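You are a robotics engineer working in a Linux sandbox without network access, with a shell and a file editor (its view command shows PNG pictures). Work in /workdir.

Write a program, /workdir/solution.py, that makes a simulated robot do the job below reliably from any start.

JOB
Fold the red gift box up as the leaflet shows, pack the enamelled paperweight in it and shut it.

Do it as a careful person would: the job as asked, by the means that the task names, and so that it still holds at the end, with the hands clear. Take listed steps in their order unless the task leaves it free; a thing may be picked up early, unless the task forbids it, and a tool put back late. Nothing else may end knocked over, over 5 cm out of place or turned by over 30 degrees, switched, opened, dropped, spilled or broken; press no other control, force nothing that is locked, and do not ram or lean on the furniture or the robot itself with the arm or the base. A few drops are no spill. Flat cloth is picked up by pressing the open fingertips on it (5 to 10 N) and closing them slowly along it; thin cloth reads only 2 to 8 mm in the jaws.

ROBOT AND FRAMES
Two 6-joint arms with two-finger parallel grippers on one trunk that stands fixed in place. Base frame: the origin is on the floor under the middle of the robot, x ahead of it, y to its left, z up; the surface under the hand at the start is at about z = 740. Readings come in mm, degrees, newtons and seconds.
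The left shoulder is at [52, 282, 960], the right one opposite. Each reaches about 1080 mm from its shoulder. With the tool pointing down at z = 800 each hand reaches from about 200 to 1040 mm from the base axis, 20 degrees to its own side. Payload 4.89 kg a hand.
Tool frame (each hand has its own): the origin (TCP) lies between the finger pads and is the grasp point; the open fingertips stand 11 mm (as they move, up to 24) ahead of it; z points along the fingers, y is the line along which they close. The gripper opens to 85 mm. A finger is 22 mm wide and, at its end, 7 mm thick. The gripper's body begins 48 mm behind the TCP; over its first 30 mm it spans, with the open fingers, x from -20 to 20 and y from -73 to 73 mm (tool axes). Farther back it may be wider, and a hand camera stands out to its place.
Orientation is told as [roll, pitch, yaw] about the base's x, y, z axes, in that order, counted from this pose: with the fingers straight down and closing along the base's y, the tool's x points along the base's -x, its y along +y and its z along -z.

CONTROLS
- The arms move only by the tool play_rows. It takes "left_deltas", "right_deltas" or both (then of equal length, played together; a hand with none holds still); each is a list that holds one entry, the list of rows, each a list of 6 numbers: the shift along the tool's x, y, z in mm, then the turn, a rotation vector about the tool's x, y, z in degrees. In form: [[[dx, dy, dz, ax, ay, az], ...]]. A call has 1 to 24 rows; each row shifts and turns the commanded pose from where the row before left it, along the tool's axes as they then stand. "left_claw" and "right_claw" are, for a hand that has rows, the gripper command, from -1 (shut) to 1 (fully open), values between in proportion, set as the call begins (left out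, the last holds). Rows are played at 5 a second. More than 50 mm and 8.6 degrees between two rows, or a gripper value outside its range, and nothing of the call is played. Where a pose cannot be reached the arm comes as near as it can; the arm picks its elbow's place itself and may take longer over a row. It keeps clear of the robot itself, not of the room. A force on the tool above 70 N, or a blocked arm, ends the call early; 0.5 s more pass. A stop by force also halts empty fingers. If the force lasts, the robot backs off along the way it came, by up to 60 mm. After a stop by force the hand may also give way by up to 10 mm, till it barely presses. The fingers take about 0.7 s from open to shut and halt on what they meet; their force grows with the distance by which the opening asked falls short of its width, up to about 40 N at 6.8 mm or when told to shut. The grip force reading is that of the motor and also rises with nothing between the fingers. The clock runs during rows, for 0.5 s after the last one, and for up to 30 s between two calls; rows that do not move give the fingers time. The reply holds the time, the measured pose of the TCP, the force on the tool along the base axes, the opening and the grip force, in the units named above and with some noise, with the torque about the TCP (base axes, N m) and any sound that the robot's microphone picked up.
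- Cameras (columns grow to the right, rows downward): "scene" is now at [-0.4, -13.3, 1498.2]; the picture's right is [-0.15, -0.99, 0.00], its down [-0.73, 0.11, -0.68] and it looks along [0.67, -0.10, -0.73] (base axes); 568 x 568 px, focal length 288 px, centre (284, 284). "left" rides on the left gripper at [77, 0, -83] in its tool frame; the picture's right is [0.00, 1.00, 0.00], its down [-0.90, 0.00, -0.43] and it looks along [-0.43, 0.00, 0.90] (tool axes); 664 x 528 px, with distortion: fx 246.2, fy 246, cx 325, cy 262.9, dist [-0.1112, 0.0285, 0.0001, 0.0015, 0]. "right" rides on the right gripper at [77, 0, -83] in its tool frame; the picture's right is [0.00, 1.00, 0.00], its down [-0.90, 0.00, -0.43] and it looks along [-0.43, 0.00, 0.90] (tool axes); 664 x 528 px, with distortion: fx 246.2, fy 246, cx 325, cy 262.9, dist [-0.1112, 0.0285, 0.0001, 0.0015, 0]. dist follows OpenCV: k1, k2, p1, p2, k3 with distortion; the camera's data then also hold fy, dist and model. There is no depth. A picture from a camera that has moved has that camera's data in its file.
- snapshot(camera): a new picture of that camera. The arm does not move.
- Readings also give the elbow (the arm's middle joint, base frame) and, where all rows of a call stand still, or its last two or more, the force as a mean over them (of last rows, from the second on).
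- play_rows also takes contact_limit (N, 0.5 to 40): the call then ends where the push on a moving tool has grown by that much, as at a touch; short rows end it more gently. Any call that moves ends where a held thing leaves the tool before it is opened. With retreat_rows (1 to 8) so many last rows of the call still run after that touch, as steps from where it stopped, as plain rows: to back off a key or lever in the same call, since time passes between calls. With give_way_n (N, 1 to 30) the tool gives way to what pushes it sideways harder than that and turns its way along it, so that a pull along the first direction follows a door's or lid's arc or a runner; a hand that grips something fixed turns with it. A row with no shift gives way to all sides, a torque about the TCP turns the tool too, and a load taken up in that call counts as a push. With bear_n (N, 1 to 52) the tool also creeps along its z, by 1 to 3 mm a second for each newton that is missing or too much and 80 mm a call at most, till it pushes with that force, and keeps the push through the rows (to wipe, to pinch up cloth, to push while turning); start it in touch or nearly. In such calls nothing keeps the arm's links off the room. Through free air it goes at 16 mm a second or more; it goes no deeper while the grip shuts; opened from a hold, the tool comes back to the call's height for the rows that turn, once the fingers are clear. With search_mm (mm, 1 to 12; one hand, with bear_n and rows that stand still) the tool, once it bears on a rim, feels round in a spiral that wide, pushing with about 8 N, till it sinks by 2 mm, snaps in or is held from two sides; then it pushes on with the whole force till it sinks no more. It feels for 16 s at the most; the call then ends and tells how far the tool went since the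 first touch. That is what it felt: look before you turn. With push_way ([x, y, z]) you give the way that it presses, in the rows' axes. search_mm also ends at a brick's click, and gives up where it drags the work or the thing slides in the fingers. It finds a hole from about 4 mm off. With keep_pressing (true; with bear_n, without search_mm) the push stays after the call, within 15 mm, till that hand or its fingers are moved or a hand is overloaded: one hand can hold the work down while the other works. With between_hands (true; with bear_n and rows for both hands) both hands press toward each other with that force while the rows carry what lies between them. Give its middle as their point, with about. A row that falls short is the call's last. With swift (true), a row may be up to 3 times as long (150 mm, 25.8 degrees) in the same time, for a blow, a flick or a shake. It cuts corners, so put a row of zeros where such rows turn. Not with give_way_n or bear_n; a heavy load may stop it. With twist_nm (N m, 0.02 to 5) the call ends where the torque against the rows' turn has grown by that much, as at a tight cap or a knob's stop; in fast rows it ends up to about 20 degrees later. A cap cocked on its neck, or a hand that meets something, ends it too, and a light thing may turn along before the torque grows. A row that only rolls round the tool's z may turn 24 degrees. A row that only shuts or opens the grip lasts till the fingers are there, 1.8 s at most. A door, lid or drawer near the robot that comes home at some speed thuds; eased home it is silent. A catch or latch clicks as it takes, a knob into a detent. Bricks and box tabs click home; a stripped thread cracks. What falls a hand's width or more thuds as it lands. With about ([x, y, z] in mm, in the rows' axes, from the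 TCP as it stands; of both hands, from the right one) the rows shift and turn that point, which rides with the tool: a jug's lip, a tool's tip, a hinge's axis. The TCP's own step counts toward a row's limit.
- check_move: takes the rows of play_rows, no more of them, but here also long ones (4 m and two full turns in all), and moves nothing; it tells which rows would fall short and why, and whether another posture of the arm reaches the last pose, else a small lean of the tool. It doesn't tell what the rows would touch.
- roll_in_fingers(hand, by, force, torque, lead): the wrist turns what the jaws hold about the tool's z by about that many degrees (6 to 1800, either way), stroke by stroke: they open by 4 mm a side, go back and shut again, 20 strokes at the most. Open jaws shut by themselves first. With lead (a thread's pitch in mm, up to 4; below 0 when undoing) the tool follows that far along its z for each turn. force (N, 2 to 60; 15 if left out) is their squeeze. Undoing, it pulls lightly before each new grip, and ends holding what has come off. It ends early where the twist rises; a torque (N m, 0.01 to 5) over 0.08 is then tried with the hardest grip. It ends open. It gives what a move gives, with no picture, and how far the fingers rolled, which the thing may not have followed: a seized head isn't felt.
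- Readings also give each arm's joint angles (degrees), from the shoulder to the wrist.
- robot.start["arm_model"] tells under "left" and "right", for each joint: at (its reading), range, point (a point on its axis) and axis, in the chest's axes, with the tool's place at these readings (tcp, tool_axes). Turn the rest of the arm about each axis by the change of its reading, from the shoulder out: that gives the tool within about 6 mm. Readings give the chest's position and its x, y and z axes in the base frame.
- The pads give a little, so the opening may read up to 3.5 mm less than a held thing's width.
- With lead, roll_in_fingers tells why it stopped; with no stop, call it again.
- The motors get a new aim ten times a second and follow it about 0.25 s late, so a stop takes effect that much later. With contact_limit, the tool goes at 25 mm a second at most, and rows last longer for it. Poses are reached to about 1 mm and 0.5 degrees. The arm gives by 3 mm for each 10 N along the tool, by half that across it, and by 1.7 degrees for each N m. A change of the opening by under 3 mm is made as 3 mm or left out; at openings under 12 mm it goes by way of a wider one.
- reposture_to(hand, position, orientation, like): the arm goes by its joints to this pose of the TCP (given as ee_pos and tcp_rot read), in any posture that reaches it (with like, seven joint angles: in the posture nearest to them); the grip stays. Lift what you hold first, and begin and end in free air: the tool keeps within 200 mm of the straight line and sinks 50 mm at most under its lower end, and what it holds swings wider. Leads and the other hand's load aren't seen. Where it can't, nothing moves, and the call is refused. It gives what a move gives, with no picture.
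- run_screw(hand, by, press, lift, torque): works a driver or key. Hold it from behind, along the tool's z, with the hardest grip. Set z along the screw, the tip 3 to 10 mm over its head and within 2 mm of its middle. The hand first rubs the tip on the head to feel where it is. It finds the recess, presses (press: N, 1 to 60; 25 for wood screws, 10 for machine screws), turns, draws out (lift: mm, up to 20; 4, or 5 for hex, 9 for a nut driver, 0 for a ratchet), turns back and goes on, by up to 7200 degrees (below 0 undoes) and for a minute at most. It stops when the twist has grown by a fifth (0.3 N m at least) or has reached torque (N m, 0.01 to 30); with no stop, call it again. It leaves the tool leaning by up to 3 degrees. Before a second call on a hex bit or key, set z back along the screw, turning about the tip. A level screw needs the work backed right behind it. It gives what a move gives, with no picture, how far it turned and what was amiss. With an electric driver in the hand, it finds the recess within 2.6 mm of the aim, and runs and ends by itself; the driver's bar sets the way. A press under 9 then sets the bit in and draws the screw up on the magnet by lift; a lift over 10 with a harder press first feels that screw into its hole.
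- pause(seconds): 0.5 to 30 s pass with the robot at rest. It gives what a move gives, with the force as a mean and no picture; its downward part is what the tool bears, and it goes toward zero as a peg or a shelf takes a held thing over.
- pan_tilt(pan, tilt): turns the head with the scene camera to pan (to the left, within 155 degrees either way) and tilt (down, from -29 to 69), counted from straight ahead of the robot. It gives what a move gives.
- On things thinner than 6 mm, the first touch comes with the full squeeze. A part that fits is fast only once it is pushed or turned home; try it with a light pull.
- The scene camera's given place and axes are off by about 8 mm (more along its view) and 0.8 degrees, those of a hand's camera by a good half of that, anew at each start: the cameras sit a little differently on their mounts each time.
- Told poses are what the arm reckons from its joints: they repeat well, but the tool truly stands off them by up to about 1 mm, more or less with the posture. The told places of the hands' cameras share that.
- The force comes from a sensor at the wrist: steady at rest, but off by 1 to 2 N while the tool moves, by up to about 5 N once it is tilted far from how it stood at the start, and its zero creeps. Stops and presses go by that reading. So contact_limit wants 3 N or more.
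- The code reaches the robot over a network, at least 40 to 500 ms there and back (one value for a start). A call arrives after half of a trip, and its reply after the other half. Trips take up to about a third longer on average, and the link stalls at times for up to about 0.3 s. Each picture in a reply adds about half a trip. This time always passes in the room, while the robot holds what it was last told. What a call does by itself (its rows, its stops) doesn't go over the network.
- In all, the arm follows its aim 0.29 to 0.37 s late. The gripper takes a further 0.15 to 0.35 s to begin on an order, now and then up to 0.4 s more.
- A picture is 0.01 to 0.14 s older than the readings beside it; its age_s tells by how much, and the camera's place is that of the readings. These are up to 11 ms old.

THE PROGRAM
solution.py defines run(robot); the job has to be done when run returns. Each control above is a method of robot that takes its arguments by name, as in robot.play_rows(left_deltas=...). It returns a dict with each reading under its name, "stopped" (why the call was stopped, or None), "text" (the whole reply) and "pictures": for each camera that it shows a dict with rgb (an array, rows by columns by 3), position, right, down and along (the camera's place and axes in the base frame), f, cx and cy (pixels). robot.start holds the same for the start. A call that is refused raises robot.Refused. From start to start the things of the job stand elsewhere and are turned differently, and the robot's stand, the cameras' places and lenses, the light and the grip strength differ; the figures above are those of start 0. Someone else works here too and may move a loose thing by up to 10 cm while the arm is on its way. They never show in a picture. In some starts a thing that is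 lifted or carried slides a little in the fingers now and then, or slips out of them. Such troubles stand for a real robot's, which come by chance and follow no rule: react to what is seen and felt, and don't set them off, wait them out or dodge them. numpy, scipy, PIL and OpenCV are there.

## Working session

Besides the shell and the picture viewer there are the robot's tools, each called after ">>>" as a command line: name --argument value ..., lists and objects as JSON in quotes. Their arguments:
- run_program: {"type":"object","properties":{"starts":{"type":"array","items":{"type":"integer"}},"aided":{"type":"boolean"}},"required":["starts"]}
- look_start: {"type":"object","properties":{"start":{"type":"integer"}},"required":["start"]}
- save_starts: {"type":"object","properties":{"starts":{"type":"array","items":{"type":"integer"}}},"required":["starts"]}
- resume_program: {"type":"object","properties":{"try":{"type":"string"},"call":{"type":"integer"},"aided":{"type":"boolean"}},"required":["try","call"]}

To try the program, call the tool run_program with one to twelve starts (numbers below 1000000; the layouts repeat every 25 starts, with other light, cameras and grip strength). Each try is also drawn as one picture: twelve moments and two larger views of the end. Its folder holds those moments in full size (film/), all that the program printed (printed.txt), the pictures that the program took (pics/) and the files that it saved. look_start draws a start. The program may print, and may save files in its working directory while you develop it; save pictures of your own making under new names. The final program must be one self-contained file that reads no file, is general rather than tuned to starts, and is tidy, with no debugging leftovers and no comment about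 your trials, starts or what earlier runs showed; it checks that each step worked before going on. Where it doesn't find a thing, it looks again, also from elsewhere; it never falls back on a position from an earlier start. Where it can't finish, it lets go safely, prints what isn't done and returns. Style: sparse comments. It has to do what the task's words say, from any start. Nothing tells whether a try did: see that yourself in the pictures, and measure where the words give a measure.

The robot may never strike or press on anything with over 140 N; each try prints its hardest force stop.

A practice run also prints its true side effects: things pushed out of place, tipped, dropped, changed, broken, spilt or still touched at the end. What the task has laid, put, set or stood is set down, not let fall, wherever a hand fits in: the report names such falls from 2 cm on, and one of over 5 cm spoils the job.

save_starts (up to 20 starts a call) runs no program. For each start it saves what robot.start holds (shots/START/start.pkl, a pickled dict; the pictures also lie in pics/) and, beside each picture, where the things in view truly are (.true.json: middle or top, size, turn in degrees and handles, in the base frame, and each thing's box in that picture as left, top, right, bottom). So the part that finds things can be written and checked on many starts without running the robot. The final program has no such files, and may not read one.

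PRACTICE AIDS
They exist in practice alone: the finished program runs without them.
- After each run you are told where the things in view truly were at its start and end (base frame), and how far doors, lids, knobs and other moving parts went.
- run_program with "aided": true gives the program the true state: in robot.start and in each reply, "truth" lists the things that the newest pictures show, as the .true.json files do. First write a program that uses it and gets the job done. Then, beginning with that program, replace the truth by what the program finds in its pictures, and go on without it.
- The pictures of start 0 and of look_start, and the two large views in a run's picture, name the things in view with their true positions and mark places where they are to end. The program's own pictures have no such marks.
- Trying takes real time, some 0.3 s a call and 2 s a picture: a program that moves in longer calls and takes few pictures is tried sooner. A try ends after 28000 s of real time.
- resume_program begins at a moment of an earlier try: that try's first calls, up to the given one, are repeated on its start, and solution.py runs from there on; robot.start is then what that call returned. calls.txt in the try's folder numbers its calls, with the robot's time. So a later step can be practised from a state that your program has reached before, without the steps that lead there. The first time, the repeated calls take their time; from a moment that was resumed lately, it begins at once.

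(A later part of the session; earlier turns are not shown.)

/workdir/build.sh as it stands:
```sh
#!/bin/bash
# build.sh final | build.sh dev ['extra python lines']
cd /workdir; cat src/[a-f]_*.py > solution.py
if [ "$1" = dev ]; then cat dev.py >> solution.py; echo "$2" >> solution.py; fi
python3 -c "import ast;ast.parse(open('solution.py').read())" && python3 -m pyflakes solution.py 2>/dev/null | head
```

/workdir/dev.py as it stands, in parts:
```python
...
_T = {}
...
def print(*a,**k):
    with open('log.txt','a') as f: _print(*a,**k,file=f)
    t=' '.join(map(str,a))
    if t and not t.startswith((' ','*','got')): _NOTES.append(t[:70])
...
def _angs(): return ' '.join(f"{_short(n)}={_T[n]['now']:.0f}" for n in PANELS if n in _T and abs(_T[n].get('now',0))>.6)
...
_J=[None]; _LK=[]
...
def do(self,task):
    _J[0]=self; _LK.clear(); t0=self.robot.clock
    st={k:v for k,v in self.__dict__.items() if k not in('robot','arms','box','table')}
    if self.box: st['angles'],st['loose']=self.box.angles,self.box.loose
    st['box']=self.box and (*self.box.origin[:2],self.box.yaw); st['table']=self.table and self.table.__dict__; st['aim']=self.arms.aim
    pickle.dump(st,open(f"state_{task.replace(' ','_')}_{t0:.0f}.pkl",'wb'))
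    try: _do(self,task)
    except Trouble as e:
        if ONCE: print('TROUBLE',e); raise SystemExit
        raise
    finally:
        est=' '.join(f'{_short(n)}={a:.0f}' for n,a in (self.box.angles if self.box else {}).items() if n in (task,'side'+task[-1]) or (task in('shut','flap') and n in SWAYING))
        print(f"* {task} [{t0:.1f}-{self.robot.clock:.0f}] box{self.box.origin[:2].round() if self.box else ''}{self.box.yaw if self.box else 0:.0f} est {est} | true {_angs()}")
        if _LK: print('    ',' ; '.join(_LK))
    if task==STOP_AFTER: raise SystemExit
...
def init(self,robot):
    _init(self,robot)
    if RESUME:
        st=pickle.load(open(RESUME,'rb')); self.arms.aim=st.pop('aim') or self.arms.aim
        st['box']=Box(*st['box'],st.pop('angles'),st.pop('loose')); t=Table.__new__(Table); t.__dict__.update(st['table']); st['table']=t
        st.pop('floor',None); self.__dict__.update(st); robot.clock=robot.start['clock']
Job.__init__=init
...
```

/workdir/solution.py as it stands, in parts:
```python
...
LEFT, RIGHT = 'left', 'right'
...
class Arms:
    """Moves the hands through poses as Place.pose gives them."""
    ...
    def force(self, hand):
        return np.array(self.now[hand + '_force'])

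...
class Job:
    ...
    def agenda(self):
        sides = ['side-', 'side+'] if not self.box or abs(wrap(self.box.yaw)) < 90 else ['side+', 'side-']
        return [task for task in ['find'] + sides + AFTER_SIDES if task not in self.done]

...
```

```bash
cd /workdir && cat src/f_job.py | sed -n 300,456p; cat src/f_job.py | sed -n 527,780p
```

```text
            if pressure > 2.5 and height() > skim + 0.45 and retakes:
                u, retakes = u + 0.3 * pressure + 0.7, retakes - 1
            else:
                u -= np.clip(0.3 * (push - pressure), 0.5, 2)
            z += np.clip(0.7 * (skim - height()), -0.6, 0.6)
            arms.move(hand, at(u, z), rest=1)
            pressure = (arms.force(hand) - free) @ outward
        hinge = u + 0.3 * pressure - length
        arms.move(hand, *(at(hinge + (length - 0.3 * push) * c + 1.2 * s, z + (length - 0.4 * push) * s + 1.2 * (1 - c))
                          for c, s in map(cs, np.arange(3.5, top + 0.1, 3.5))), step=4)
        lifted = np.linalg.norm(arms.force(hand) - free) > 4
        c, s = cs(top)
        arms.move(hand, at(length * c + 8, length * s + 8), at(length + 7, length * s + 8))
        return lifted

    def check_angles(self, hand, least, spot=None):
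        """Look at panels that were just bent, in doubt also from over a spot; each has to reach its least angle."""
        def fault(view):
            for name in least:
                angle = read_angle(view, self.box, name)
                if angle < least[name]:
                    return f'the {name} stands at only {angle:.0f} degrees'
                self.box.angles[name] = angle
                self.box.loose.discard(name)
            return None

        self.box.loose.update(least)
        complaint = fault(self.look(hand))
        if complaint and spot is not None:
            complaint = fault(self.hover(hand, spot))
        if complaint:
            raise Trouble(complaint)

    def fold_side(self, name):
        """Bend a side far over, so that it springs back upright."""
        station, view = self.take_station(name)
        hand, (x, y, outward) = station.worker, PANELS[name][1]
        hinge, length, radius = self.box.child(x, y, outward), 43.3, 34

        def at(u, z):
            return hinge.pose(u + 11, 0, z, station.spots[0][3] - outward)

        def against(angle):
            c, s = cs(angle)
            if angle <= 90:
                return at((length - 1) * c + s, max(1.4 + (length - 1) * (s - 1) + radius, 2))
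            return at(radius * c + 1.35 * s, 1.4 + radius * s - 1.35 * c)

        angle = read_angle(view, self.box, name) if name in self.box.loose else 0
        ears = [ear + name[-1] for ear in ('front ear', 'back ear')]
        self.box.loose.update(ears + [name])
        if angle < 35:
            self.lift_edge(hand, at, length, 15, 50)
        if angle < 80:
            over = 154 if angle < 70 else 154 + 0.7 * (87 - angle)
            self.arms.move(hand, at(length + 7, 40), at(length + 7, 4))
            self.arms.move(hand, *map(against, np.arange(over, 13, -7.5)[::-1]), rest=2)
            self.arms.pause(10)
            self.arms.move(hand, *map(against, np.arange(over, 64, -15)))
        self.box.angles.update({name: 87, **dict.fromkeys(ears, -19)})
        self.arms.rise(hand, self.height)
        self.check_angles(hand, {name: 78}, station.spots[0])

    def fold_ear(self, name):
        station = self.take_station(name)[0]
        hand, s, k, side = station.worker, ENDS[name[-1]], SIGN[station.worker], 'side' + name[-1]

        def at(x, y, z=7):
            return self.box.pose(s * x, k * y, z, 180)

        self.arms.descend(hand, at(142, 66))
        self.box.loose.add(name)
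        # Halfway the finger slides upward, which lifts the ear's corner over the slots in the base.
        sweep = [(132, 75), (122, 82), (112, 95), (100, 105), (85, 104), (70, 97), (58, 87), (52, 77),
                 (55, 68, 14), (58, 60, 21), (58, 53, 21), (57, 44, 14), (60, 35), (67.5, 28.7)]
        if self.arms.move(hand, *(at(*p) for p in sweep), rest=2, contact_limit=12):
            self.arms.move(hand, self.arms.aim[hand] + np.r_[self.box.axes @ [0, 10 * k, 5], 0, 0, 0], step=4)
            raise Trouble('it caught on something')
        self.arms.pause(4)
        self.arms.move(hand, at(54, 33), at(42, 41), at(38, 41), step=15)
        self.box.angles[name] = 90
        self.arms.rise(hand, self.height)
        self.check_angles(hand, {side: 65, name: 72}, station.spots[0])
        if hand == LEFT:
            outside = self.box.pose(s * 120, 0, 25, 180)
            self.arms.move(hand, at_height(outside, self.height))
            self.arms.descend(hand, outside)
            self.arms.move(hand, self.box.pose(s * 102.5, 0, 25, 180), step=10, rest=8)
            self.arms.move(hand, outside, step=10)
            self.arms.rise(hand, self.height)
            self.check_angles(hand, {side: 75}, station.spots[0])

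    def roll_front(self, task):
        """Raise the front wall, roll it over the ears and press its tabs home."""
        arms, hand = self.arms, self.take_station(task)[0].worker

        def face(y, z):
            return self.box.pose(0, y - 11, z, -90)

        def inner_tip(y, z):
            c, s = cs(25)
            return self.box.pose(0, y - 21 * c, z - 21 * s - 1, 180, 0, -25)

        def outer_tip(y, opening, lean=0):
            c, s = cs(lean)
            return self.box.pose(0, y + opening / 2 * c, 9 + opening / 2 * s - short_tips(opening), 180, 0, -lean)

        self.box.loose.add(task)
        if 'front wall' not in self.box.angles:
            if not self.lift_edge(hand, lambda u, z: face(-92.5 - u, z), 55, 13, 46):
                raise Trouble('its edge did not come up')
            arms.move(hand, face(-154.5, 4), rest=1)
            self.box.angles.update(zip(ROLL, (42, 41, 2)))
            arms.clicks = 0
            arms.move(hand, *(face(*p) for p in [(-144, 3), (-141, 12), (-130, 29), (-116, 46), (-98.5, 60), (-82.5, 67),
                                                 (-62, 71), (-45, 72), (-33, 69), (-25, 60), (-22, 49)]), step=6, rest=4)
            arms.move(hand, face(-34, 75), face(-69, 76), face(-114, 70), step=20)
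        if self.box.angles['inner wall'] < 20:
            over = [(-75, 70), (-52, 72), (-36, 66), (-22, 51), (-17, 40)]
        else:
            over = [(-70, 66), (-60, 60), (-56, 52), (-46, 50), (-32, 49), (-21, 44)]
        arms.settle(hand, inner_tip(-125, 66), opening=42)
        arms.move(hand, *(inner_tip(*p) for p in [(-95, 66), *over, (-17, 28)]), step=6, rest=2)
        self.box.angles.update(zip(ROLL, (52, 57, 41)))
        for opening, lean in [(38, 10), (32, 0), (25, 0)]:
            arms.move(hand, outer_tip(-58, opening, lean), step=5, opening=opening, rest=2)
        for _ in range(10):
            # A slight lift keeps the tabs from jamming on the base before they reach their slots.
            width = arms.width(hand)
            arms.move(hand, outer_tip(-58.5, max(width - 6, 8)) + [0, 0, 3 * (width < 23), 0, 0, 0],
                      step=3, opening=max(width - 12, 0), rest=4)
            if width < 14:
                break
        arms.move(hand, outer_tip(-68, 30), opening=30, rest=3)
        arms.rise(hand, 70)
        for x in (0, 50, -50):
            arms.settle(hand, self.box.pose(x, -52, 62, 180), opening=0)
            arms.move(hand, self.box.pose(x, -52, 48, 180), self.box.pose(x, -52, 39, 180), step=3, rest=3)
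            arms.rise(hand, 62)
            if arms.clicks >= 2:
                break
        else:
            raise Trouble('the tabs did not click home')
        self.box.angles.update(zip(ROLL, (90, 88, 92)))
        self.box.angles.update({kind + end: 90 for kind in ('side', 'front ear') for end in ENDS})
        self.box.loose.discard(task)
        arms.rise(hand, self.height)
        self.look(hand)

    def see_cover(self, hand, spot=(-30, 235, 0, 180)):
        """Find how back wall and lid have come to rest."""
        self.box.loose.add('back wall')
        view = self.hover(hand, spot, 85)
        self.box.loose.discard('back wall')
        self.box = match_cover(view, self.box)
        return view

            self.pinch(hand, on_flap(bend), name)
            arms.move(hand, *map(on_flap, np.linspace(bend, 103, 16)), rest=1)
            arms.pause(5)
            arms.move(hand, *map(on_flap, np.linspace(103, 55, 8)), rest=1)
            arms.grip(hand, 30)
            arms.move(hand, on_flap(55, 270))
        self.box.angles[name] = 57
        if read_angle(self.see_cover(hand), self.box, name) < 35:
            raise Trouble('the flap sprang back')
        self.box.loose.discard(name)

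    # ---- packing

    def floor_at(self, place):
        """Height of what lies under a place: the bottom of the box or the table."""
        return TABLE + CARD * (np.abs(self.box.local(place.origin)[:2]) < [91, 54]).all()

    def seek_weight(self):
        """Look in and before the box, then everywhere; what the scene camera shows is checked from above."""
        view = self.hover(RIGHT, (0, -40, 0, 180), opening=75)
        weight = find_weight(view, self.table, self.box.child(0, -90, 0), 140, self.dropped)
        if weight:
            return weight
        for view in self.outlooks():
            weight = find_weight(view, self.table, WORKSPACE, 520)
            if weight and view.name == 'scene':
                x, y, _ = weight.origin
                hand = LEFT if y > 50 else RIGHT
                above = np.array([x - 50, np.clip(y, -ASIDE, ASIDE), TABLE + 300, 180, 0, 0])
                self.arms.settle(hand, within_reach(hand, above), opening=75)
                weight = find_weight(self.view(hand), self.table, weight, 150)
            if weight:
                return weight
            self.park()
        raise Trouble('the paperweight is not to be seen')

    def pack(self, task):
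        """Lay the paperweight before the box, look at both again, then lift it in."""
        moved = None
        for _ in range(9):
            weight, moved = moved or self.seek_weight(), None
            ends = self.box.local(weight.world([[65, 0, 0], [-65, 0, 0]]))[:, :2]
            (x, y), flat = ends.mean(0), weight.lie != 'on edge'
            if flat and (np.abs(ends - [0, 5]) < [78, 22]).all():
                return
            if self.floor_at(weight) > TABLE and y < (-7 if flat else -17):
                self.draw_off_wall(weight, 5 - y)
                continue
            if self.floor_at(weight) > TABLE or (flat and (np.abs(ends - [0, -135]) < [160, 35]).all()):
                goal = self.box.child(0, 1, 0)
            elif abs(x) < 110 and -100 < y < 0:
                self.carry(self.box.child(0, 130 + y, 0), ENDS)
                continue
            else:
                goal = max((self.box.child(x, -140, 0) for x in (0, 30, -30, 60)), key=lambda place: min(
                    self.table.support(place.origin), self.table.clearance(place.origin, for_weight=True) - 35, 50))
            hand, grip, flip = choose_grip(weight, goal)
            seen = self.home_in(hand, weight, grip)
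            if seen and seen.gap(weight) < 40:
                self.shift_weight(hand, grip, seen, goal, flip)
            else:
                moved = seen
        raise Trouble('the paperweight does not come to lie in the box')

    def draw_off_wall(self, weight, distance):
        """No finger fits between the front wall and a paperweight close to it; a fingertip on top draws it in."""
        arms, top = self.arms, CARD + Weight.FACES[weight.lie][1]
        x, y, _ = self.box.local(weight.origin) + [0, 6 * (weight.lie != 'on edge'), 0]
        arms.move(RIGHT, self.box.pose(x, y, self.height, 180), opening=0)
        arms.descend(RIGHT, self.box.pose(x, y, top + 5, 180))
        arms.move(RIGHT, self.box.pose(x, y, top - 1.7, 180), step=2, rest=1)
        arms.move(RIGHT, self.box.pose(x, y + distance, top - 1, 180), step=4, contact_limit=20)

    def home_in(self, hand, weight, grip):
        """Come down on the paperweight look by look, as long as it stays; returns where it was last seen."""
        arms, seen = self.arms, weight
        self.step_aside(OTHER[hand], weight, gap=350)
        arms.rise(hand, self.height)
        arms.move(hand, within_reach(hand, at_height(weight.pose(*grip), self.height)))
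        for height in (HOVER, 60, 45):
            arms.settle(hand, at_height(seen.pose(*grip), max(height, 41 + grip[2])), opening=75)
            seen.origin[2] = self.floor_at(seen)
            seen = find_weight(self.view(hand), self.table, seen, 130, self.dropped)
            if not seen or seen.gap(weight) >= 40:
                break
        return seen

    def pick(self, hand, weight, grip):
        arms = self.arms
        width = 22 if weight.lie == 'on edge' else 42
        arms.move(hand, at_height(weight.pose(*grip), 48), opening=width + 22, rest=1)
        arms.descend(hand, weight.pose(*grip), careful_from=48)
        arms.grip(hand, 0)
        if abs(arms.width(hand) - width) > 5:
            arms.grip(hand, width + 22)
            raise Trouble('the fingers missed the paperweight')

    def shift_weight(self, hand, grip, weight, goal, flip):
        """Carry the paperweight just above the table, and higher only across the front wall."""
        arms = self.arms
        self.pick(hand, weight, grip)
        # One that has rolled off the front wall stands with its enamel away from it.
        enamel = (weight.lie == 'on edge') * (1 if weight.origin[2] > TABLE else -1)
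        goal, opening = goal.child(0, 26 * enamel, flip), arms.width(hand) + 14
        goal.origin[2] = self.floor_at(goal)
        start, end = weight.pose(*grip), goal.pose(*grip)
        (x, y, _), (x2, y2, _) = self.box.local([weight.origin, goal.origin])
        if goal.origin[2] > weight.origin[2]:
            over = [(-104, 12), (-100, 47), (-100, 47), (-88, 51), (-88, 51), (-15, 51), (y2, 38)]
            spots = [(x, y, 12)] * 2 + [(x2, *spot) for spot in over]
        elif goal.origin[2] > TABLE:
            spots = [(x, y, 12), (x, min(y, y2), 12), (x2, y2, 12)]
        else:
            via = self.box.local(plan_shift(self.table, self.box, hand, start, end)[:3])
            spots = [(x, y, 12), (*via[:2], 12), (x2, y2, 12)]
        way = [np.r_[self.box.world(np.add(spot, [0, 0, grip[2]])), (start if k < 2 else end)[3:]]
               for k, spot in enumerate(spots)]
        try:
            arms.move(hand, *way, step=20, carrying=True)
            self.lower(hand, end[2])
        except Trouble:
            self.dropped = True
            if arms.width(hand) > 15:
                nearest = np.argmin([np.linalg.norm((pose - arms.aim[hand])[:2]) for pose in way[::-1]])
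                arms.move(hand, *way[::-1][nearest:], step=20, carrying=True)
                self.lower(hand, start[2])
            raise
        finally:
            arms.grip(hand, opening)
        if enamel:
            # The finger rises as it pushes, or the paperweight would slide instead of tipping.
            stroke = [(0, 26), (0, 26), (-6, 26), (-24, 36), (-40, 36)]
            arms.move(hand, *(end + np.r_[self.box.axes @ [0, y * enamel, z], 0, 0, 0] for y, z in stroke), step=6, rest=2)
        arms.rise(hand, 110)

    def lower(self, hand, z):
        arms = self.arms
        for limit in (4, 6, 8):
            if arms.width(hand) < 15:
                raise Trouble('the paperweight slipped out')
            arms.move(hand, at_height(arms.aim[hand], z - TABLE - 3), step=5, contact_limit=limit, carrying=True)
            if arms.measured(hand)[2] < z + 4:
                break
        if arms.measured(hand)[2] > z + 17:
            raise Trouble('something is in the way of the paperweight')

    # ---- shutting

    def cover_finger(self, y, z):
        """Left hand, open and leaning: its upper finger at (y, z), its lower one behind the back wall."""
        (c, s), short = cs(35), short_tips(60)
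        return self.box.pose(0, y + 33.5 * c - short * s, z - 33.5 * s - short * c, 180, 0, 35)

    def ajar(self, angle, back=0):
        c, s = cs(angle)
        return self.cover_finger(6.5 + back, 41 + back + 50 * s / c + (1.35 + 3.5 * abs(cs(angle - 35)[1])) / c)

    def swing_cover(self):
        def on_lid(wall, lid, out, clear=0):
            (c, s), (c2, s2) = cs(wall), cs(wall + lid)
            off = clear + 1.35 + 3.5 * abs(cs(145 - wall - lid)[1])
            return self.cover_finger(56.5 + 43.1 * c + out * c2 + off * s2, 1.35 + 43.1 * s + out * s2 - off * c2)

        wall, lid = self.box.angles['back wall'], self.box.angles['lid']
        self.arms.settle(LEFT, on_lid(wall, lid, 120, 50), on_lid(wall, lid, 88, 20), opening=60)
        path = [(wall, lid, 88), (60, 13, 88), (75, 15, 88), (88, 17, 88), (90, 30, 80), (90, 43, 62)]
        self.arms.move(LEFT, *(on_lid(max(w, wall), max(a, lid), out) for w, a, out in path), self.ajar(42), step=10, rest=1)

    def tuck_flap(self, deeper):
        """Push the flap in behind the front wall while the lid comes down; tells whether it went in and stayed."""
        arms = self.arms

        def face(y, z):
            return self.box.pose(0, y - 10.9, z - 1.5, -90, 0, -8)

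        arms.settle(RIGHT, face(-85, 66), step=15)
        arms.move(LEFT, self.ajar(30), step=6, rest=1)
        spring = arms.force(LEFT)
        push = [(-70, 66), (-66, 63), (-62, 58), (-56, 54), (-50, 52), (deeper - 43.5, 51.5)]
        arms.move(RIGHT, *(face(*p) for p in push), step=4, rest=1)
        arms.move(LEFT, *map(self.ajar, (25, 20, 16, 12)), step=2, rest=2)
        blocked = (arms.force(LEFT) - spring)[2] > 9
        arms.move(RIGHT, face(-56, 54), face(-62, 90), step=10)
        if blocked:
            return False
        arms.move(RIGHT, self.box.pose(0, -62, 105, 180))
        view = self.view(RIGHT)
        lines = self.box.world([[(x, y, 45) for y in range(-85, -45)] for x in (-88, -60, -40, -20)])
        corner, *middle = (sample(view.redness, view.project(lines)) > RED).argmax(1)
        return np.median(middle) > corner - 5

    def shut(self, task):
        """The left hand swings the cover over, the right tucks the flap in and presses the lid down."""
        arms, behind = self.arms, self.take_station(task, force=25)[0].spots[0]
        # From behind, the cover hides most of the tray, so the holding hand's view counts as much.
        self.box.origin = (self.box.origin + self.pinned.origin) / 2
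        if self.box.gape() > 42:
            self.swing_cover()
        else:
            arms.settle(LEFT, self.ajar(42, 60), self.ajar(42), opening=60)
        self.pin = None
        arms.settle(RIGHT, self.box.pose(0, -70, 62, *leaning(-90, 30)), step=15)
        for deeper in (0, 2, 4):
            if self.box.gape() < 20 or self.tuck_flap(deeper):
                break
            arms.move(RIGHT, self.box.pose(0, -110, 105, -90, 0, -8))
            arms.move(LEFT, self.ajar(42), step=6)
        else:
            self.leave_cover(42)
            raise Trouble('the flap will not go in')
        arms.move(LEFT, self.ajar(8), step=2)
        arms.settle(RIGHT, self.box.pose(0, -62, 105, -90, 0, -8), self.box.pose(0, -40, 92, -90, 0, -8))
        arms.move(RIGHT, self.box.pose(0, -36, 48, -90, 0, -8), step=3, rest=3, contact_limit=25)
        arms.move(RIGHT, arms.aim[RIGHT] + [0, 0, 12, 0, 0, 0], self.box.pose(0, -80, 130, -90, 0, -8), step=15)
        self.box.angles.update(dict.fromkeys(('back wall', 'lid', 'flap'), 90))
        self.leave_cover(8)
        if self.box.gape() < 20:
            # A lid that is only just ajar shows best from behind.
            self.hover(LEFT, behind, 85)
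        if self.box.gape() > 7:
            self.box.angles['flap'] = 50
            raise Trouble('the lid stands open')

    def leave_cover(self, angle):
        """Take the left hand off the lid and see where that comes to rest."""
        self.arms.move(LEFT, self.ajar(angle, 8), step=5)
        self.arms.move(LEFT, self.ajar(angle, 115), step=20)
        self.arms.rise(LEFT, self.height)
        self.arms.pause(3)
        self.see_cover(RIGHT, (-70, -40, 0, 180))


def run(robot):
    job = Job(robot)
    failures = []
    while job.agenda():
        task = job.agenda()[0]
        try:
            if failures[-1:] == [task] and task != 'find':
                job.survey()
            job.do(task)
        except (Trouble, robot.Refused) as trouble:
            print(f'{task}: {trouble}')
            failures.append(task)
            job.margin += 15 * isinstance(trouble, NoRoom)
            if failures.count(task) > (9 if task == 'pack' else 4):
                print('Not done:', ', '.join(job.agenda()))
                break
    try:
        job.park()
    except (Trouble, robot.Refused) as trouble:
        print(f'The hands could not be parked: {trouble}')
```

```bash
cd /workdir && cat src/e_plan.py; cat src/d_arms.py
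```

```text
# ---------------------------------------------------------------- planning

Station = namedtuple('Station', 'worker hold spots')
AFTER_SIDES = ['front ear+', 'front ear-', 'back ear+', 'back ear-', 'front wall',
               'back wall', 'wing+', 'wing-', 'flap', 'pack', 'shut']
RAISED = {'back wall': 45, 'lid': 0}
MIDDLE = np.array([0.0, 44.0, 0.0])
MOST_YAW = 28


def tipped(end, angle, out=0):
    """Grip on a side wall while the tray is tipped up about its back crease."""
    y, z = turn([-angle, 0, 0])[1:, 1:] @ [-51.5 - 0.7 * out, 15.5 + 0.7 * out]
    return 91.5 * end, 56.5 + y, 1.5 + z + min(angle / 20, 1), 90, 0, angle - 45


def on_wing(name, angles, angle, y):
    s = ENDS[name[-1]]
    return astride(name, {**angles, name: angle}, 111 * s, y, tilt=s * min(angle / 3, 25))


def stations(task, yaw):
    """Ways to do a task: who works, where the other hand holds, and the worker's outermost poses."""
    kind, s = task.rstrip('+-'), ENDS.get(task[-1], 0)
    if kind == 'side':
        outward, ways = 90 - 90 * s, []
        for worker, k in SIGN.items():
            askew = k * wrap(yaw + outward - 180)
            if -92 < askew < 20:
                hold, azimuth = (-25 * s, 0, 0, *leaning(k * (0.35 * askew - 58) - yaw, 26)), outward
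            elif abs(askew) > 180 - MOST_YAW:
                hold, azimuth = (-35 * s, 0, 0, *leaning(outward - 135 * k, 31)), outward + 180
            else:
                continue
            ways.append(Station(worker, hold, [(152 * s, 0, 0, azimuth), (70 * s, 0, 12, azimuth)]))
        return ways
    if abs(wrap(yaw)) > MOST_YAW:
        return []
    if kind in ('front ear', 'back ear'):
        worker, k = (RIGHT, -1) if kind == 'front ear' else (LEFT, 1)
        spots = [(142 * s, 66 * k, 7, 180), (122 * s, 98 * k, 7, 180), (65 * s, 3 * k, 7, 180)]
        return [Station(worker, (0, -125 * k, 0, *leaning(-90 * k, 28)), spots + [(118 * s, 0, 25, 180)] * (k > 0))]
    if kind == 'back wall':
        return [Station(worker, None, [(0, -20, 0, 90), (120 * end, 0, 0, 90), tipped(end, 0), tipped(end, 97)])
                for worker in SIGN for end in (1, -1)]
    in_tray = (0, 10, 0, *leaning(-90, 35))
    if kind == 'wing':
        spots = [astride('lid', RAISED, 135 * s, y) for y in (230, 170)]
        return [Station(LEFT, in_tray, spots + [on_wing(task, RAISED, angle, 170) for angle in (35, 60, 128)])]
    return [{
        'front wall': Station(RIGHT, (0, 28, 0, *leaning(90, 28)), [(0, -165, 0, -90), (0, -33, 49, -90)]),
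        'flap': Station(LEFT, in_tray, [astride('flap', RAISED, 0, 270),
                                        astride('flap', {'back wall': 32, 'flap': 103}, 0, 220)]),
        'pack': Station(RIGHT, None, [(0, 0, 6, 180), (0, -140, 6, 180)]),
        'shut': Station(LEFT, (0, -58, 40, *leaning(-90, 30)), [(0, 230, 105, 180, 0, 35), (0, 30, 30, 180, 0, 35)]),
    }[kind]]


def leeway(table, station, origins, yaw):
    """Millimetres to spare in reach, room and support for a station, with the box at each origin."""
    place, shifts = Place(0, 0, yaw, TABLE), np.pad(origins, ((0, 0), (0, 4)))
    spare = []
    for hand, spot in [(station.worker, spot) for spot in station.spots] + [(OTHER[station.worker], station.hold)]:
        if spot is not None:
            pose = place.pose(*spot)
            spare += [reach(hand, pose + shifts), reach(hand, at_height(pose, HOVER) + shifts)]
            spare += [table.clearance(pose + shifts) - 22, wrist(pose + shifts)[:, 1] - WALL]
            if spot is station.hold:
                spare.append(table.support(pose + shifts) - 42)
    return np.min(spare + [table.support(origins) - 70], 0)


def best_leeway(table, task, origins, yaw):
    return np.max([leeway(table, way, origins, yaw) for way in stations(task, yaw)]
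                  + [np.full(len(origins), -500.0)], 0)


def footprint(angles):
    """Points round and within the patch of table that the box covers."""
    frames = fold_frames(angles)
    points = np.vstack([on_panel(frames[name], rim) for name, (rim, _) in RIMS.items()])[:, :2]
    rim = along_outline(cv2.convexHull(np.float32(points))[:, 0], 25.0)[0]
    return np.pad(np.vstack([rim, 0.6 * rim[::2], 0.2 * rim[::4]]), ((0, 0), (0, 1)))


def room_for(table, outline, origins, yaw):
    return table.clearance(origins[:, None] + Place(0, 0, yaw, 0).world(outline)[:, :2]).min(1)


def choose_place(table, box, urgent, later, margin, sliding):
    """The place that best suits the urgent tasks and, after them, the later ones; sliding goes straight there."""
    origins, outline = grid_of(np.arange(320, 880, 8.0), np.arange(-180, 380, 10.0)), footprint(box.angles)
    stages = np.linspace(origins, box.origin[:2], 4 if sliding else 1, endpoint=False)
    found = []
    for yaw in [box.yaw] if sliding else range(-20, 21, 5):
        spare = [best_leeway(table, task, origins, yaw) for task in urgent + later]
        first = np.min(spare[:len(urgent)] + [room_for(table, outline, stage, yaw) - 7 + margin for stage in stages], 0)
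        scores = (2 * np.minimum(first, margin + 8) + np.minimum(np.min(spare + [first], 0), margin + 28)
                  - 0.02 * np.linalg.norm(origins - box.origin[:2], axis=1) - 0.3 * abs(yaw))
        found.append((scores.max(), Place(*origins[scores.argmax()], yaw, TABLE)))
    return max(found, key=lambda item: item[0])[1]


def plan_carry(table, box, goal, ends, height):
    """Hand, grip and way for taking the box by a raised side: shift, turn about its middle, shift."""
    twist = wrap(goal.yaw - box.yaw)
    vias, outline = grid_of(np.arange(300, 900, 12.0), np.arange(-174, 400, 14.0)), footprint(box.angles)
    first, last = box.world(MIDDLE)[:2], goal.world(MIDDLE)[:2]
    legs = ([(first + (vias - first) * t, box.yaw) for t in np.arange(1, 7) / 6]
            + [(vias, box.yaw + t) for t in np.linspace(0, twist, int(abs(twist) / 8) + 2)[1:]]
            + [(vias + (last - vias) * t, box.yaw + twist) for t in np.arange(1, 7) / 6])
    legs = [(middles - Place(0, 0, yaw, 0).world(MIDDLE)[:2], middles, yaw) for middles, yaw in legs]
    cost = 0.3 * (np.linalg.norm(vias - first, axis=1) + np.linalg.norm(vias - last, axis=1))
    for origins, middles, yaw in legs:
        cost += np.maximum(20 - room_for(table, outline, origins, yaw), 0) ** 2
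        cost += np.maximum(55 - table.support(middles), 0) ** 2
    found = []
    for hand in SIGN:
        for end in ends:
            x = ENDS[end] * (91.5 + (height + 14) / np.tan(np.radians(box.angles['side' + end])))
            grip = (x, 0, height, 90 if twist < 0 else 270)
            total = cost.copy()
            for origins, _, yaw in legs + [(box.origin[None, :2], None, box.yaw)]:
                poses = Place(0, 0, yaw, TABLE).pose(*grip) + np.pad(origins, ((0, 0), (0, 4)))
                total += 20 * np.maximum(10 - reach(hand, poses), 0) ** 2 + np.maximum(50 - table.clearance(poses), 0) ** 2
            way = [Place(*origins[total.argmin()], yaw, TABLE) for origins, _, yaw in legs]
            found.append((total.min() - 0.01 * reach(hand, box.pose(*grip)), hand, grip, way))
    return min(found, key=lambda item: item[0])[1:]


def plan_shift(table, box, hand, start, end):
    """A pose by way of which the paperweight keeps clear of the box, of other things and of the table's edge."""
    start, end = unwound(hand, start), unwound(hand, end)
    offsets = grid_of(np.arange(-300, 301, 12.0), np.arange(-300, 301, 12.0))
    vias, cost = start + np.pad(offsets, ((0, 0), (0, 4))), 0.05 * np.linalg.norm(offsets, axis=1)
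    for pose in (start, end):
        poses = np.linspace(vias, pose, 12)
        beside = np.maximum(np.abs(box.local(poses[..., :3])[..., :2] - [0, 100]) - [95, 158], 0)
        spare = [table.clearance(poses, for_weight=True) - 100, np.linalg.norm(beside, axis=-1) - 75,
                 table.support(poses) - 60, 3 * (reach(hand, poses) - 5)]
        trouble = (np.minimum(spare, 0) ** 2).sum(0) / 100
        cost += np.linalg.norm((vias - pose)[:, :2], axis=1) * (1 + trouble.mean(0)) + 20 * trouble[0]
    return vias[cost.argmin()]


def choose_grip(weight, goal):
    """Hand, grip on the paperweight and its way round at the goal; a far one is taken with the tool leaning back."""
    found = []
    for lean in (0, 12, 24, 32, 40):
        for hand in SIGN:
            for azimuth in (0, 180):
                grip = (0, 0, 4 + 11 * cs(lean)[1], azimuth, -lean * cs(azimuth)[0], 0)
                for flip in (0, 180):
                    poses = np.array([unwound(hand, at_height(place.pose(*grip), z))
                                      for place in (weight, goal.child(0, 0, flip)) for z in (4, HOVER)])
                    score = (5 * min(reach(hand, poses).min(), 5) - lean - 20 * (hand == LEFT)
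                             - 0.02 * (abs(poses[0, 3] - poses[2, 3]) + abs(poses[2, 3] - 180)))
                    found.append((score, hand, grip, flip))
    return max(found, key=lambda item: item[0])[1:]


# ---------------------------------------------------------------- moving

DOWN = np.diag([-1.0, 1.0, -1.0])
SHOULDER = np.array([60.0, 420.0, 960.0])


def tool_axes(pose):
    return turn([-pose[5], pose[4], 0]) @ turn([0, 0, pose[3] - 180]) @ DOWN


def pose_of(tip, camera, ahead):
    """The pose of a tool whose x and z axes are camera and ahead."""
    slant = np.linalg.norm(ahead[:2]) + 1e-9
    lean = -ahead[:2] / slant * np.degrees(np.arctan2(slant, -ahead[2]))
    x, y, _ = turn([lean[1], -lean[0], 0]) @ camera
    return np.r_[tip, np.degrees(np.arctan2(y, x)), lean]


def astride(panel, angles, x, y, off=0, tilt=0):
    """Box-frame pose of fingers that straddle a panel of the cover from above; tilt leans them toward its +x."""
    axes, shift = fold_frames(angles)[panel]
    c, s = cs(tilt)
    return pose_of(axes @ [x, y, off] + shift, axes @ [-c, s, 0], axes @ [-s, -c, 0])


def leaning(bearing, angle):
    """Camera bearing and lean of a tool whose top and camera point the same way."""
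    c, s = cs(bearing)
    return bearing, angle * c, angle * s


def at_height(pose, z):
    return np.r_[pose[:2], TABLE + z, pose[3:]]


def short_tips(opening):
    """How far open fingertips stand behind shut ones."""
    return np.interp(opening, [20, 43, 60, 72, 85], [0, 1, 3.7, 7, 13])


def upward(poses):
    lean = np.radians(poses[..., 4:])
    size = np.linalg.norm(lean, axis=-1, keepdims=True)
    return np.concatenate([lean * np.sinc(size / np.pi), np.cos(size)], -1)


def wrist(poses):
    return poses[..., :3] + 266 * upward(poses)


def posture(hand, poses):
    """Bearing of the arm's plane, and millimetres to spare before the arm is stretched out or folded up."""
    up = upward(poses)
    x, y, z = np.moveaxis(wrist(poses) - SHOULDER * [1, SIGN[hand], 1], -1, 0)
    radius = np.maximum(np.hypot(x, y), 134)
    bearing = np.arctan2(y, x) + SIGN[hand] * np.arcsin(133 / radius)
    tilt = np.arctan2(up[..., 0] * np.cos(bearing) + up[..., 1] * np.sin(bearing), up[..., 2])
    ahead = np.sqrt(radius ** 2 - 133 ** 2) - 100 * np.cos(tilt)
    stretch = np.hypot(ahead, z + 100 * np.sin(tilt))
    return np.degrees(bearing), np.min([805 - stretch, stretch - 160, radius - 285], 0)


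def reach(hand, poses):
    """Millimetres to spare, the other shoulder and the wrist's roll included."""
    bearing, spare = posture(hand, poses)
    apart = np.linalg.norm(wrist(poses)[..., :2] - SHOULDER[:2] * [1, -SIGN[hand]], axis=-1)
    return np.min([spare, apart - 310, 3 * (np.abs(wrap(poses[..., 3] - bearing)) - 12)], 0)


def within_reach(hand, pose):
    """The pose, drawn toward the middle of the arm's range as far as need be."""
    pose = pose.copy()
    for _ in range(30):
        if posture(hand, pose)[1] < 5:
            pose[:2] += 0.04 * ([500, 150 * SIGN[hand]] - pose[:2])
    return pose


def unwound(hand, pose):
    return np.r_[pose[:3], wrap(pose[3], posture(hand, pose)[0]), pose[4:]]


def row_between(a, b):
    before, after = tool_axes(a), tool_axes(b)
    shift = b[:3] - a[:3] - TIP * (after[:, 2] - before[:, 2])
    return np.r_[shift @ before, Rotation.from_matrix(before.T @ after).as_rotvec(degrees=True)].tolist()


class Arms:
    """Moves the hands through poses as Place.pose gives them."""

    def __init__(self, robot):
        self.robot, self.now = robot, robot.start
        self.aim = {hand: self.measured(hand) for hand in SIGN}
        self.clicks = 0

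    def measured(self, hand):
        axes = Rotation.from_euler('xyz', self.now[hand + '_tcp_rot'], degrees=True).as_matrix() @ DOWN
        return unwound(hand, pose_of(self.now[hand + '_ee_pos'] + TIP * axes[:, 2], axes[:, 0], axes[:, 2]))

    def force(self, hand):
        return np.array(self.now[hand + '_force'])

    def width(self, hand):
        return self.now[hand + '_width']

    def note(self, reply):
        self.now = reply
        self.clicks += sum(line.count('click') for line in reply['text'].splitlines() if line.startswith('heard'))

    def pause(self, seconds):
        self.note(self.robot.pause(seconds=seconds))

    def check(self, hand, path):
        picks = [path[k] for k in np.unique(np.linspace(0, len(path) - 1, 25).round().astype(int))]
        rows = [row_between(a, b) for a, b in zip(picks, picks[1:])]
        verdict = self.robot.check_move(**{hand + '_deltas': [rows]})['text']
        if 'would fall short' in verdict:
            raise OutOfReach(verdict)

    def move(self, hand, *poses, step=45.0, opening=None, rest=0, carrying=False, **options):
        """Go straight from pose to pose; tells whether a contact limit ended the move."""
        path = [self.aim[hand]]
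        for pose in poses:
            gap = unwound(hand, pose) - path[-1]
            count = max(np.linalg.norm(gap[:3]) / step, (abs(gap[3]) + np.linalg.norm(gap[4:])) / 8, 1)
            path += list(np.linspace(path[-1], path[-1] + gap, int(np.ceil(count)) + 1)[1:])
        if 'bear_n' not in options and np.linalg.norm(wrist(path[-1]) - wrist(path[0])) > 100:
            self.check(hand, path)
        path = path[1:] + path[-1:] * rest
        if opening is not None:
            options[hand + '_claw'] = opening / 42.5 - 1
        while path:
            part, path = path[:24], path[24:]
            rows = [row_between(a, b) for a, b in zip([self.aim[hand]] + part, part)]
            self.note(self.robot.play_rows(**{hand + '_deltas': [rows]}, **options))
            stopped, short = self.now['stopped'], re.search('.*out of reach.*', self.now['text'])
            self.aim[hand] = self.measured(hand) if stopped or short or 'bear_n' in options else part[-1]
            if short:
                raise OutOfReach(short.group())
            if stopped and 'held thing' in stopped and not carrying:
                # Card that springs off an open finger is reported like a dropped thing.
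                row = re.search(r'row (\d+)', stopped)
                path = part[int(row.group(1)) - 1 if row else -1:] + path
                path.insert(0, (self.aim[hand] + path[0]) / 2)
            elif stopped and 'as was asked' in stopped:
                return True
            elif stopped:
                raise Trouble(stopped)
        return False

    def settle(self, hand, *poses, **options):
        """A move that ends in free air, where the aim is tied to the measured pose again."""
        touched = self.move(hand, *poses, rest=1, **options)
        self.aim[hand] = self.measured(hand)
        return touched

    def grip(self, hand, opening):
        self.move(hand, rest=4, opening=opening)

    def rise(self, hand, height):
        if self.measured(hand)[2] < TABLE + height - 10:
            self.settle(hand, within_reach(hand, at_height(self.aim[hand], height)), step=30)

    def descend(self, hand, pose, careful_from=60):
        """Down to a pose that should be in free air, feeling the way over the last stretch."""
        self.move(hand, at_height(pose, max(careful_from, pose[2] - TABLE)))
        if self.settle(hand, pose, step=10, contact_limit=6):
            raise NoRoom(f'the {hand} hand met something on its way down')

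    def bear(self, hand, force, *poses, **options):
        down = (tool_axes(self.aim[hand]).T @ [0, 0, -1]).tolist()
        self.move(hand, *poses, rest=3, bear_n=force, push_way=down, **options)
```

```bash
cd /workdir && ls runs/117_start131 runs/117_start131/film | head -40; grep -l "sank back" runs/*/printed.txt runs/*/log.txt 2>/dev/null; cat tmp/seq.py
```

```text
runs/117_start131:
calls.txt
film
film.png
pics
printed.txt
solution.py

runs/117_start131/film:
00_0s.png
01_33s.png
02_83s.png
03_123s.png
04_176s.png
05_254s.png
06_400s.png
07_545s.png
08_648s.png
09_739s.png
10_916s.png
11_1060s.png
runs/045_start8/printed.txt
runs/074_start25/printed.txt
runs/117_start131/printed.txt
runs/045_start8/log.txt
runs/074_start25/log.txt
import sys,glob,cv2,numpy as np
d=sys.argv[1]; a,b=int(sys.argv[2]),int(sys.argv[3])
fs=[f for f in sorted(glob.glob(f'runs/{d}/pics/*.png')) if a<=int(f.split('/')[-1][:3])<=b][:18]
ims=[]
for f in fs:
    im=cv2.resize(cv2.imread(f),(332,264)); cv2.putText(im,f.split('/')[-1],(4,14),0,.5,(0,255,255),1); ims.append(im)
while len(ims)%6: ims.append(np.zeros_like(ims[0]))
cv2.imwrite('tmp/a.png',np.vstack([np.hstack(ims[i:i+6]) for i in range(0,len(ims),6)]))
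```

```bash
cd /workdir && cat > tmp/extra131.py <<'EOF'
STOP_AFTER='back wall'
_pause=Arms.pause
def pause(self,s):
    j=_J[0]
    if j and j.agenda()[0]=='back wall':
        for c in ('scene','left','right'): self.robot.snapshot(camera=c)
        b=_T['red gift box']; print('   TOP',self.robot.n,{k:b[k] for k in b if k in('centre','yaw','tilt')},_angs(),self.force(LEFT),self.force(RIGHT),self.now['left_ft_torque'],self.now['right_ft_torque'])
    _pause(self,s)
Arms.pause=pause
EOF
./build.sh dev "$(cat tmp/extra131.py)"; grep -n "TOP" solution.py | head -2; grep -n "sank" -B12 -A3 runs/074_start25/log.txt | cut -c1-200 | head -60
```

```text
1627:STOP_AFTER = None
1673:            if r.get('stopped') and 'as was asked' not in r['stopped']: print('   STOP',r['stopped'][:110])
184-      @256 l [-91.6 -37.2  58.2] F[-1.1 -1.   4. ] w30 
185-      @257 l [-91.9   5.1  17.6] F[-0.3 -0.4  4.4] w30 
186-      @258 l [-91.8   5.   17.6] F[-0.2  0.5  3.9] w3 
187-      @260 l [-89.9  79.8  57.8] F[-2.2  4.4 13. ] w3 bw=71 s-=90
188-      @263 l [-89.3   6.3  31.5] F[-3.7 10.2 41.2] w3 bw=34
189-      @264 l [-88.4   6.   30.7] F[-1.1 -0.9  3.9] w30 
190-      @265 l [-91.7 -44.1  66.6] F[-0.6 -0.6  4.3] w30 
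191-      @267 l [-91.2 -43.5 180.8] F[-1.1 -0.6  3. ] w30 
192-      @268 r [-241.5 -406.9  179.8] F[-0.2 -0.1 -0.3] w0 
193-      @270 l [-30.8 235.3 179.1] F[-1.8 -0.5 -0.1] w85 
194-* back wall [499.9-550] box[675.  69.]-1 est bw=33 | true fw=89 wt=82 iw=97 bw=34 s+=89 fe+=90 be+=89 s-=90 fe-=90 be-=91
195-     l254:126/1.00 d1 err[-0.2 -0.4]-0.4 ; l271:71/0.99 d7 err[-1.3 -0.7]-0.6 bw+11 l-0
196:back wall: the cover sank back
197-      @273 l [-249.   296.7  290.1] F[-0.4  0.3  0.3] w85 
198-      @275 r [-238.2 -443.3  289.9] F[-1.   0.4 -0.1] w0 
199-      @278 l [-49.   41.4 210. ] F[-1.1  0.2 -0.1] w85 
```

>>> run_program --starts '[131,6]' --aided true

```text
start 131: the program ran to its end; ended at 112 s after 60 calls; force stops 0; side effects: gift is still touched; picture: runs/118_start131/film.png
truly, at the start (base frame, mm): red gift box middle [777.0, 45.0, 741.0], turned 8.0 degrees; enamelled paperweight middle [778.0, -185.0, 751.0], turned 49.0 degrees; red gift box inside top [776.0, 47.0, 743.0], turned 8.0 degrees; red gift box left lid wing middle [653.0, 182.0, 741.0], turned to 0.0 degrees (shut 90.0, open 0.0); red gift box lid middle [755.0, 195.0, 741.0], turned to -0.0 degrees (shut 90.0, open 0.0); red gift box lid flap middle [745.0, 262.0, 741.0], turned to 0.0 degrees (shut 90.0, open 0.0); red gift box left back ear middle [654.0, 105.0, 741.0], turned to 0.0 degrees (shut 90.0, open 0.0); red gift box back wall middle [765.0, 122.0, 741.0], turned to -0.0 degrees (shut 90.0, open 0.0); red gift box right lid wing middle [856.0, 212.0, 741.0], turned to 0.0 degrees (shut 90.0, open 0.0); red gift box left side middle [665.0, 29.0, 741.0], turned to 0.0 degrees (shut 90.0, open 0.0); red gift box left front ear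 middle [676.0, -51.0, 741.0], turned to -0.0 degrees (shut 90.0, open 0.0); red gift box right back ear middle [877.0, 138.0, 741.0], turned to 0.0 degrees (shut 90.0, open 0.0); red gift box inner wall middle [795.0, -81.0, 741.0], turned to -0.0 degrees (shut 90.0, open 0.0); red gift box wall top middle [791.0, -57.0, 741.0], turned to -0.0 degrees (shut 90.0, open 0.0); red gift box front wall middle [788.0, -33.0, 741.0], turned to -0.0 degrees (shut 90.0, open 0.0); red gift box right side middle [889.0, 61.0, 741.0], turned to 0.0 degrees (shut 90.0, open 0.0)
truly, at the end (base frame, mm): red gift box middle [778.0, 45.0, 741.0], turned 8.0 degrees; enamelled paperweight middle [778.0, -185.0, 751.0], turned 49.0 degrees; red gift box inside top [778.0, 47.0, 743.0], turned 8.0 degrees; red gift box back wall middle [767.0, 123.0, 741.0], turned to 0.2 degrees (shut 90.0, open 0.0); red gift box right side middle [890.0, 61.0, 741.0], turned to 0.2 degrees (shut 90.0, open 0.0); red gift box front wall middle [789.0, -32.0, 742.0], turned to 0.0 degrees (shut 90.0, open 0.0); red gift box right back ear middle [878.0, 138.0, 742.0], turned to 0.2 degrees (shut 90.0, open 0.0); red gift box wall top middle [793.0, -57.0, 742.0], turned to -0.0 degrees (shut 90.0, open 0.0); red gift box right front ear middle [901.0, -18.0, 742.0], turned to 0.0 degrees (shut 90.0, open 0.0); red gift box left side middle [687.0, 32.0, 763.0], turned to 88.1 degrees (shut 90.0, open 0.0); red gift box inner wall middle [796.0, -81.0, 742.0], turned to -0.0 degrees (shut 90.0, open 0.0); red gift box left back ear middle [668.0, 107.0, 763.0], turned to -17.7 degrees (shut 90.0, open 0.0); red gift box lid middle [756.0, 195.0, 742.0], turned to -0.0 degrees (shut 90.0, open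 0.0); red gift box left front ear middle [690.0, -47.0, 763.0], turned to -17.7 degrees (shut 90.0, open 0.0); red gift box right lid wing middle [857.0, 212.0, 742.0], turned to -0.0 degrees (shut 90.0, open 0.0); red gift box left lid wing middle [654.0, 183.0, 742.0], turned to -0.0 degrees (shut 90.0, open 0.0)
truly, parts that move: red gift box left lid wing turns from 90 (shut) to 0 (open) degrees: 0 at the start, 0 to 0 on the way, -0 at the end; red gift box lid turns from 90 (shut) to 0 (open) degrees: -0 at the start, -0 to -0 on the way, -0 at the end; red gift box lid flap turns from 90 (shut) to 0 (open) degrees: 0 at the start, 0 to 0 on the way, 0 at the end; red gift box left back ear turns from 90 (shut) to 0 (open) degrees: 0 at the start, -36.2 to 0.1 on the way, -17.7 at the end; red gift box back wall turns from 90 (shut) to 0 (open) degrees: -0 at the start, -0 to 0.2 on the way, 0.2 at the end; red gift box right lid wing turns from 90 (shut) to 0 (open) degrees: 0 at the start, 0 to 0 on the way, -0 at the end; red gift box left side turns from 90 (shut) to 0 (open) degrees: 0 at the start, 0 to 148.4 on the way, 88.1 at the end; red gift box left front ear turns from 90 (shut) to 0 (open) degrees: -0 at the start, -36.3 to -0 on the way, -17.7 at the end
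Traceback (most recent call last):
  File "solution.py", line 1741, in run
    try: _run(_Robot(robot))
         ~~~~^^^^^^^^^^^^^^^
  File "solution.py", line 1609, in run
    job.do(task)
    ~~~~~~^^^^^^
  File "solution.py", line 1698, in do
    pickle.dump(st,open(f"state_{task.replace(' ','_')}_{t0:.0f}.pkl",'wb'))
    ~~~~~~~~~~~^^^^^^^^^^^^^^^^^^^^^^^^^^^^^^^^^^^^^^^^^^^^^^^^^^^^^^^^^^^^^
_pickle.PicklingError: Can't pickle <class '<run_path>.Box'>: import of module '<run_path>' failed

Traceback (most recent call last):
  File "solution.py", line 1741, in
s-=88 fe-=-18 be-=-18

start 6: the program ran to its end; ended at 110 s after 60 calls; force stops 0; side effects: gift is still touched; picture: runs/118_start6/film.png
truly, at the start (base frame, mm): red gift box middle [777.0, 45.0, 741.0], turned 8.0 degrees; enamelled paperweight middle [778.0, -185.0, 751.0], turned 49.0 degrees; red gift box inside top [776.0, 47.0, 743.0], turned 8.0 degrees; red gift box left front ear middle [676.0, -51.0, 741.0], turned to -0.0 degrees (shut 90.0, open 0.0); red gift box left lid wing middle [653.0, 182.0, 741.0], turned to 0.0 degrees (shut 90.0, open 0.0); red gift box left back ear middle [654.0, 105.0, 741.0], turned to 0.0 degrees (shut 90.0, open 0.0); red gift box inner wall middle [795.0, -81.0, 741.0], turned to -0.0 degrees (shut 90.0, open 0.0); red gift box left side middle [665.0, 29.0, 741.0], turned to 0.0 degrees (shut 90.0, open 0.0); red gift box wall top middle [791.0, -57.0, 741.0], turned to -0.0 degrees (shut 90.0, open 0.0); red gift box front wall middle [788.0, -33.0, 741.0], turned to -0.0 degrees (shut 90.0, open 0.0); red gift box lid flap middle [745.0, 262.0, 741.0], turned to 0.0 degrees (shut 90.0, open 0.0); red gift box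 lid middle [755.0, 195.0, 741.0], turned to -0.0 degrees (shut 90.0, open 0.0); red gift box back wall middle [765.0, 122.0, 741.0], turned to -0.0 degrees (shut 90.0, open 0.0)
truly, at the end (base frame, mm): red gift box middle [778.0, 45.0, 741.0], turned 8.0 degrees; enamelled paperweight middle [778.0, -185.0, 751.0], turned 49.0 degrees; red gift box inside top [778.0, 47.0, 743.0], turned 8.0 degrees; red gift box back wall middle [767.0, 123.0, 741.0], turned to 0.2 degrees (shut 90.0, open 0.0); red gift box right side middle [890.0, 61.0, 741.0], turned to 0.2 degrees (shut 90.0, open 0.0); red gift box front wall middle [789.0, -32.0, 742.0], turned to 0.0 degrees (shut 90.0, open 0.0); red gift box right back ear middle [879.0, 138.0, 742.0], turned to 0.2 degrees (shut 90.0, open 0.0); red gift box wall top middle [793.0, -57.0, 742.0], turned to -0.0 degrees (shut 90.0, open 0.0); red gift box right front ear middle [902.0, -18.0, 742.0], turned to 0.0 degrees (shut 90.0, open 0.0); red gift box left side middle [687.0, 32.0, 763.0], turned to 87.8 degrees (shut 90.0, open 0.0); red gift box inner wall middle [796.0, -81.0, 742.0], turned to -0.0 degrees (shut 90.0, open 0.0); red gift box left back ear middle [669.0, 107.0, 763.0], turned to -16.2 degrees (shut 90.0, open 0.0); red gift box lid middle [757.0, 195.0, 742.0], turned to -0.0 degrees (shut 90.0, open 0.0); red gift box left front ear middle [691.0, -47.0, 763.0], turned to -16.2 degrees (shut 90.0, open 0.0); red gift box right lid wing middle [858.0, 212.0, 742.0], turned to -0.0 degrees (shut 90.0, open 0.0); red gift box left lid wing middle [655.0, 183.0, 742.0], turned to -0.0 degrees (shut 90.0, open 0.0)
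truly, parts that move: red gift box left front ear turns from 90 (shut) to 0 (open) degrees: -0 at the start, -33.8 to -0 on the way, -16.2 at the end; red gift box left lid wing turns from 90 (shut) to 0 (open) degrees: 0 at the start, 0 to 0 on the way, -0 at the end; red gift box left back ear turns from 90 (shut) to 0 (open) degrees: 0 at the start, -33.7 to 0.1 on the way, -16.2 at the end; red gift box inner wall turns from 90 (shut) to 0 (open) degrees: -0 at the start, -0 to -0 on the way, -0 at the end; red gift box left side turns from 90 (shut) to 0 (open) degrees: 0 at the start, 0 to 147.8 on the way, 87.8 at the end; red gift box wall top turns from 90 (shut) to 0 (open) degrees: -0 at the start, -0 to -0 on the way, -0 at the end; red gift box front wall turns from 90 (shut) to 0 (open) degrees: -0 at the start, -0 to -0 on the way, 0 at the end; red gift box lid flap turns from 90 (shut) to 0 (open) degrees: 0 at the start, 0 to 0 on the way, 0 at the end
Traceback (most recent call last):
  File "solution.py", line 1741, in run
    try: _run(_Robot(robot))
         ~~~~^^^^^^^^^^^^^^^
  File "solution.py", line 1609, in run
    job.do(task)
    ~~~~~~^^^^^^
  File "solution.py", line 1698, in do
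    pickle.dump(st,open(f"state_{task.replace(' ','_')}_{t0:.0f}.pkl",'wb'))
    ~~~~~~~~~~~^^^^^^^^^^^^^^^^^^^^^^^^^^^^^^^^^^^^^^^^^^^^^^^^^^^^^^^^^^^^^
_pickle.PicklingError: Can't pickle <class '<run_path>.Box'>: import of module '<run_path>' failed

Traceback (most recent call last):
  File "solution.py", line 1741, in
s-=88 fe-=-16 be-=-16
```

```bash
cd /workdir && sed -i "s/if k not in('robot','arms','box','table')}/if k not in('robot','arms','box','table','pinned')}/" dev.py && sed -i "s/st.pop('floor',None); self.__dict__.update(st);/st.pop('floor',None); self.__dict__.update(st); self.pinned=self.box;/" dev.py && ./build.sh dev "$(cat tmp/extra131.py)"; grep -c pinned dev.py
```

```text
2
```

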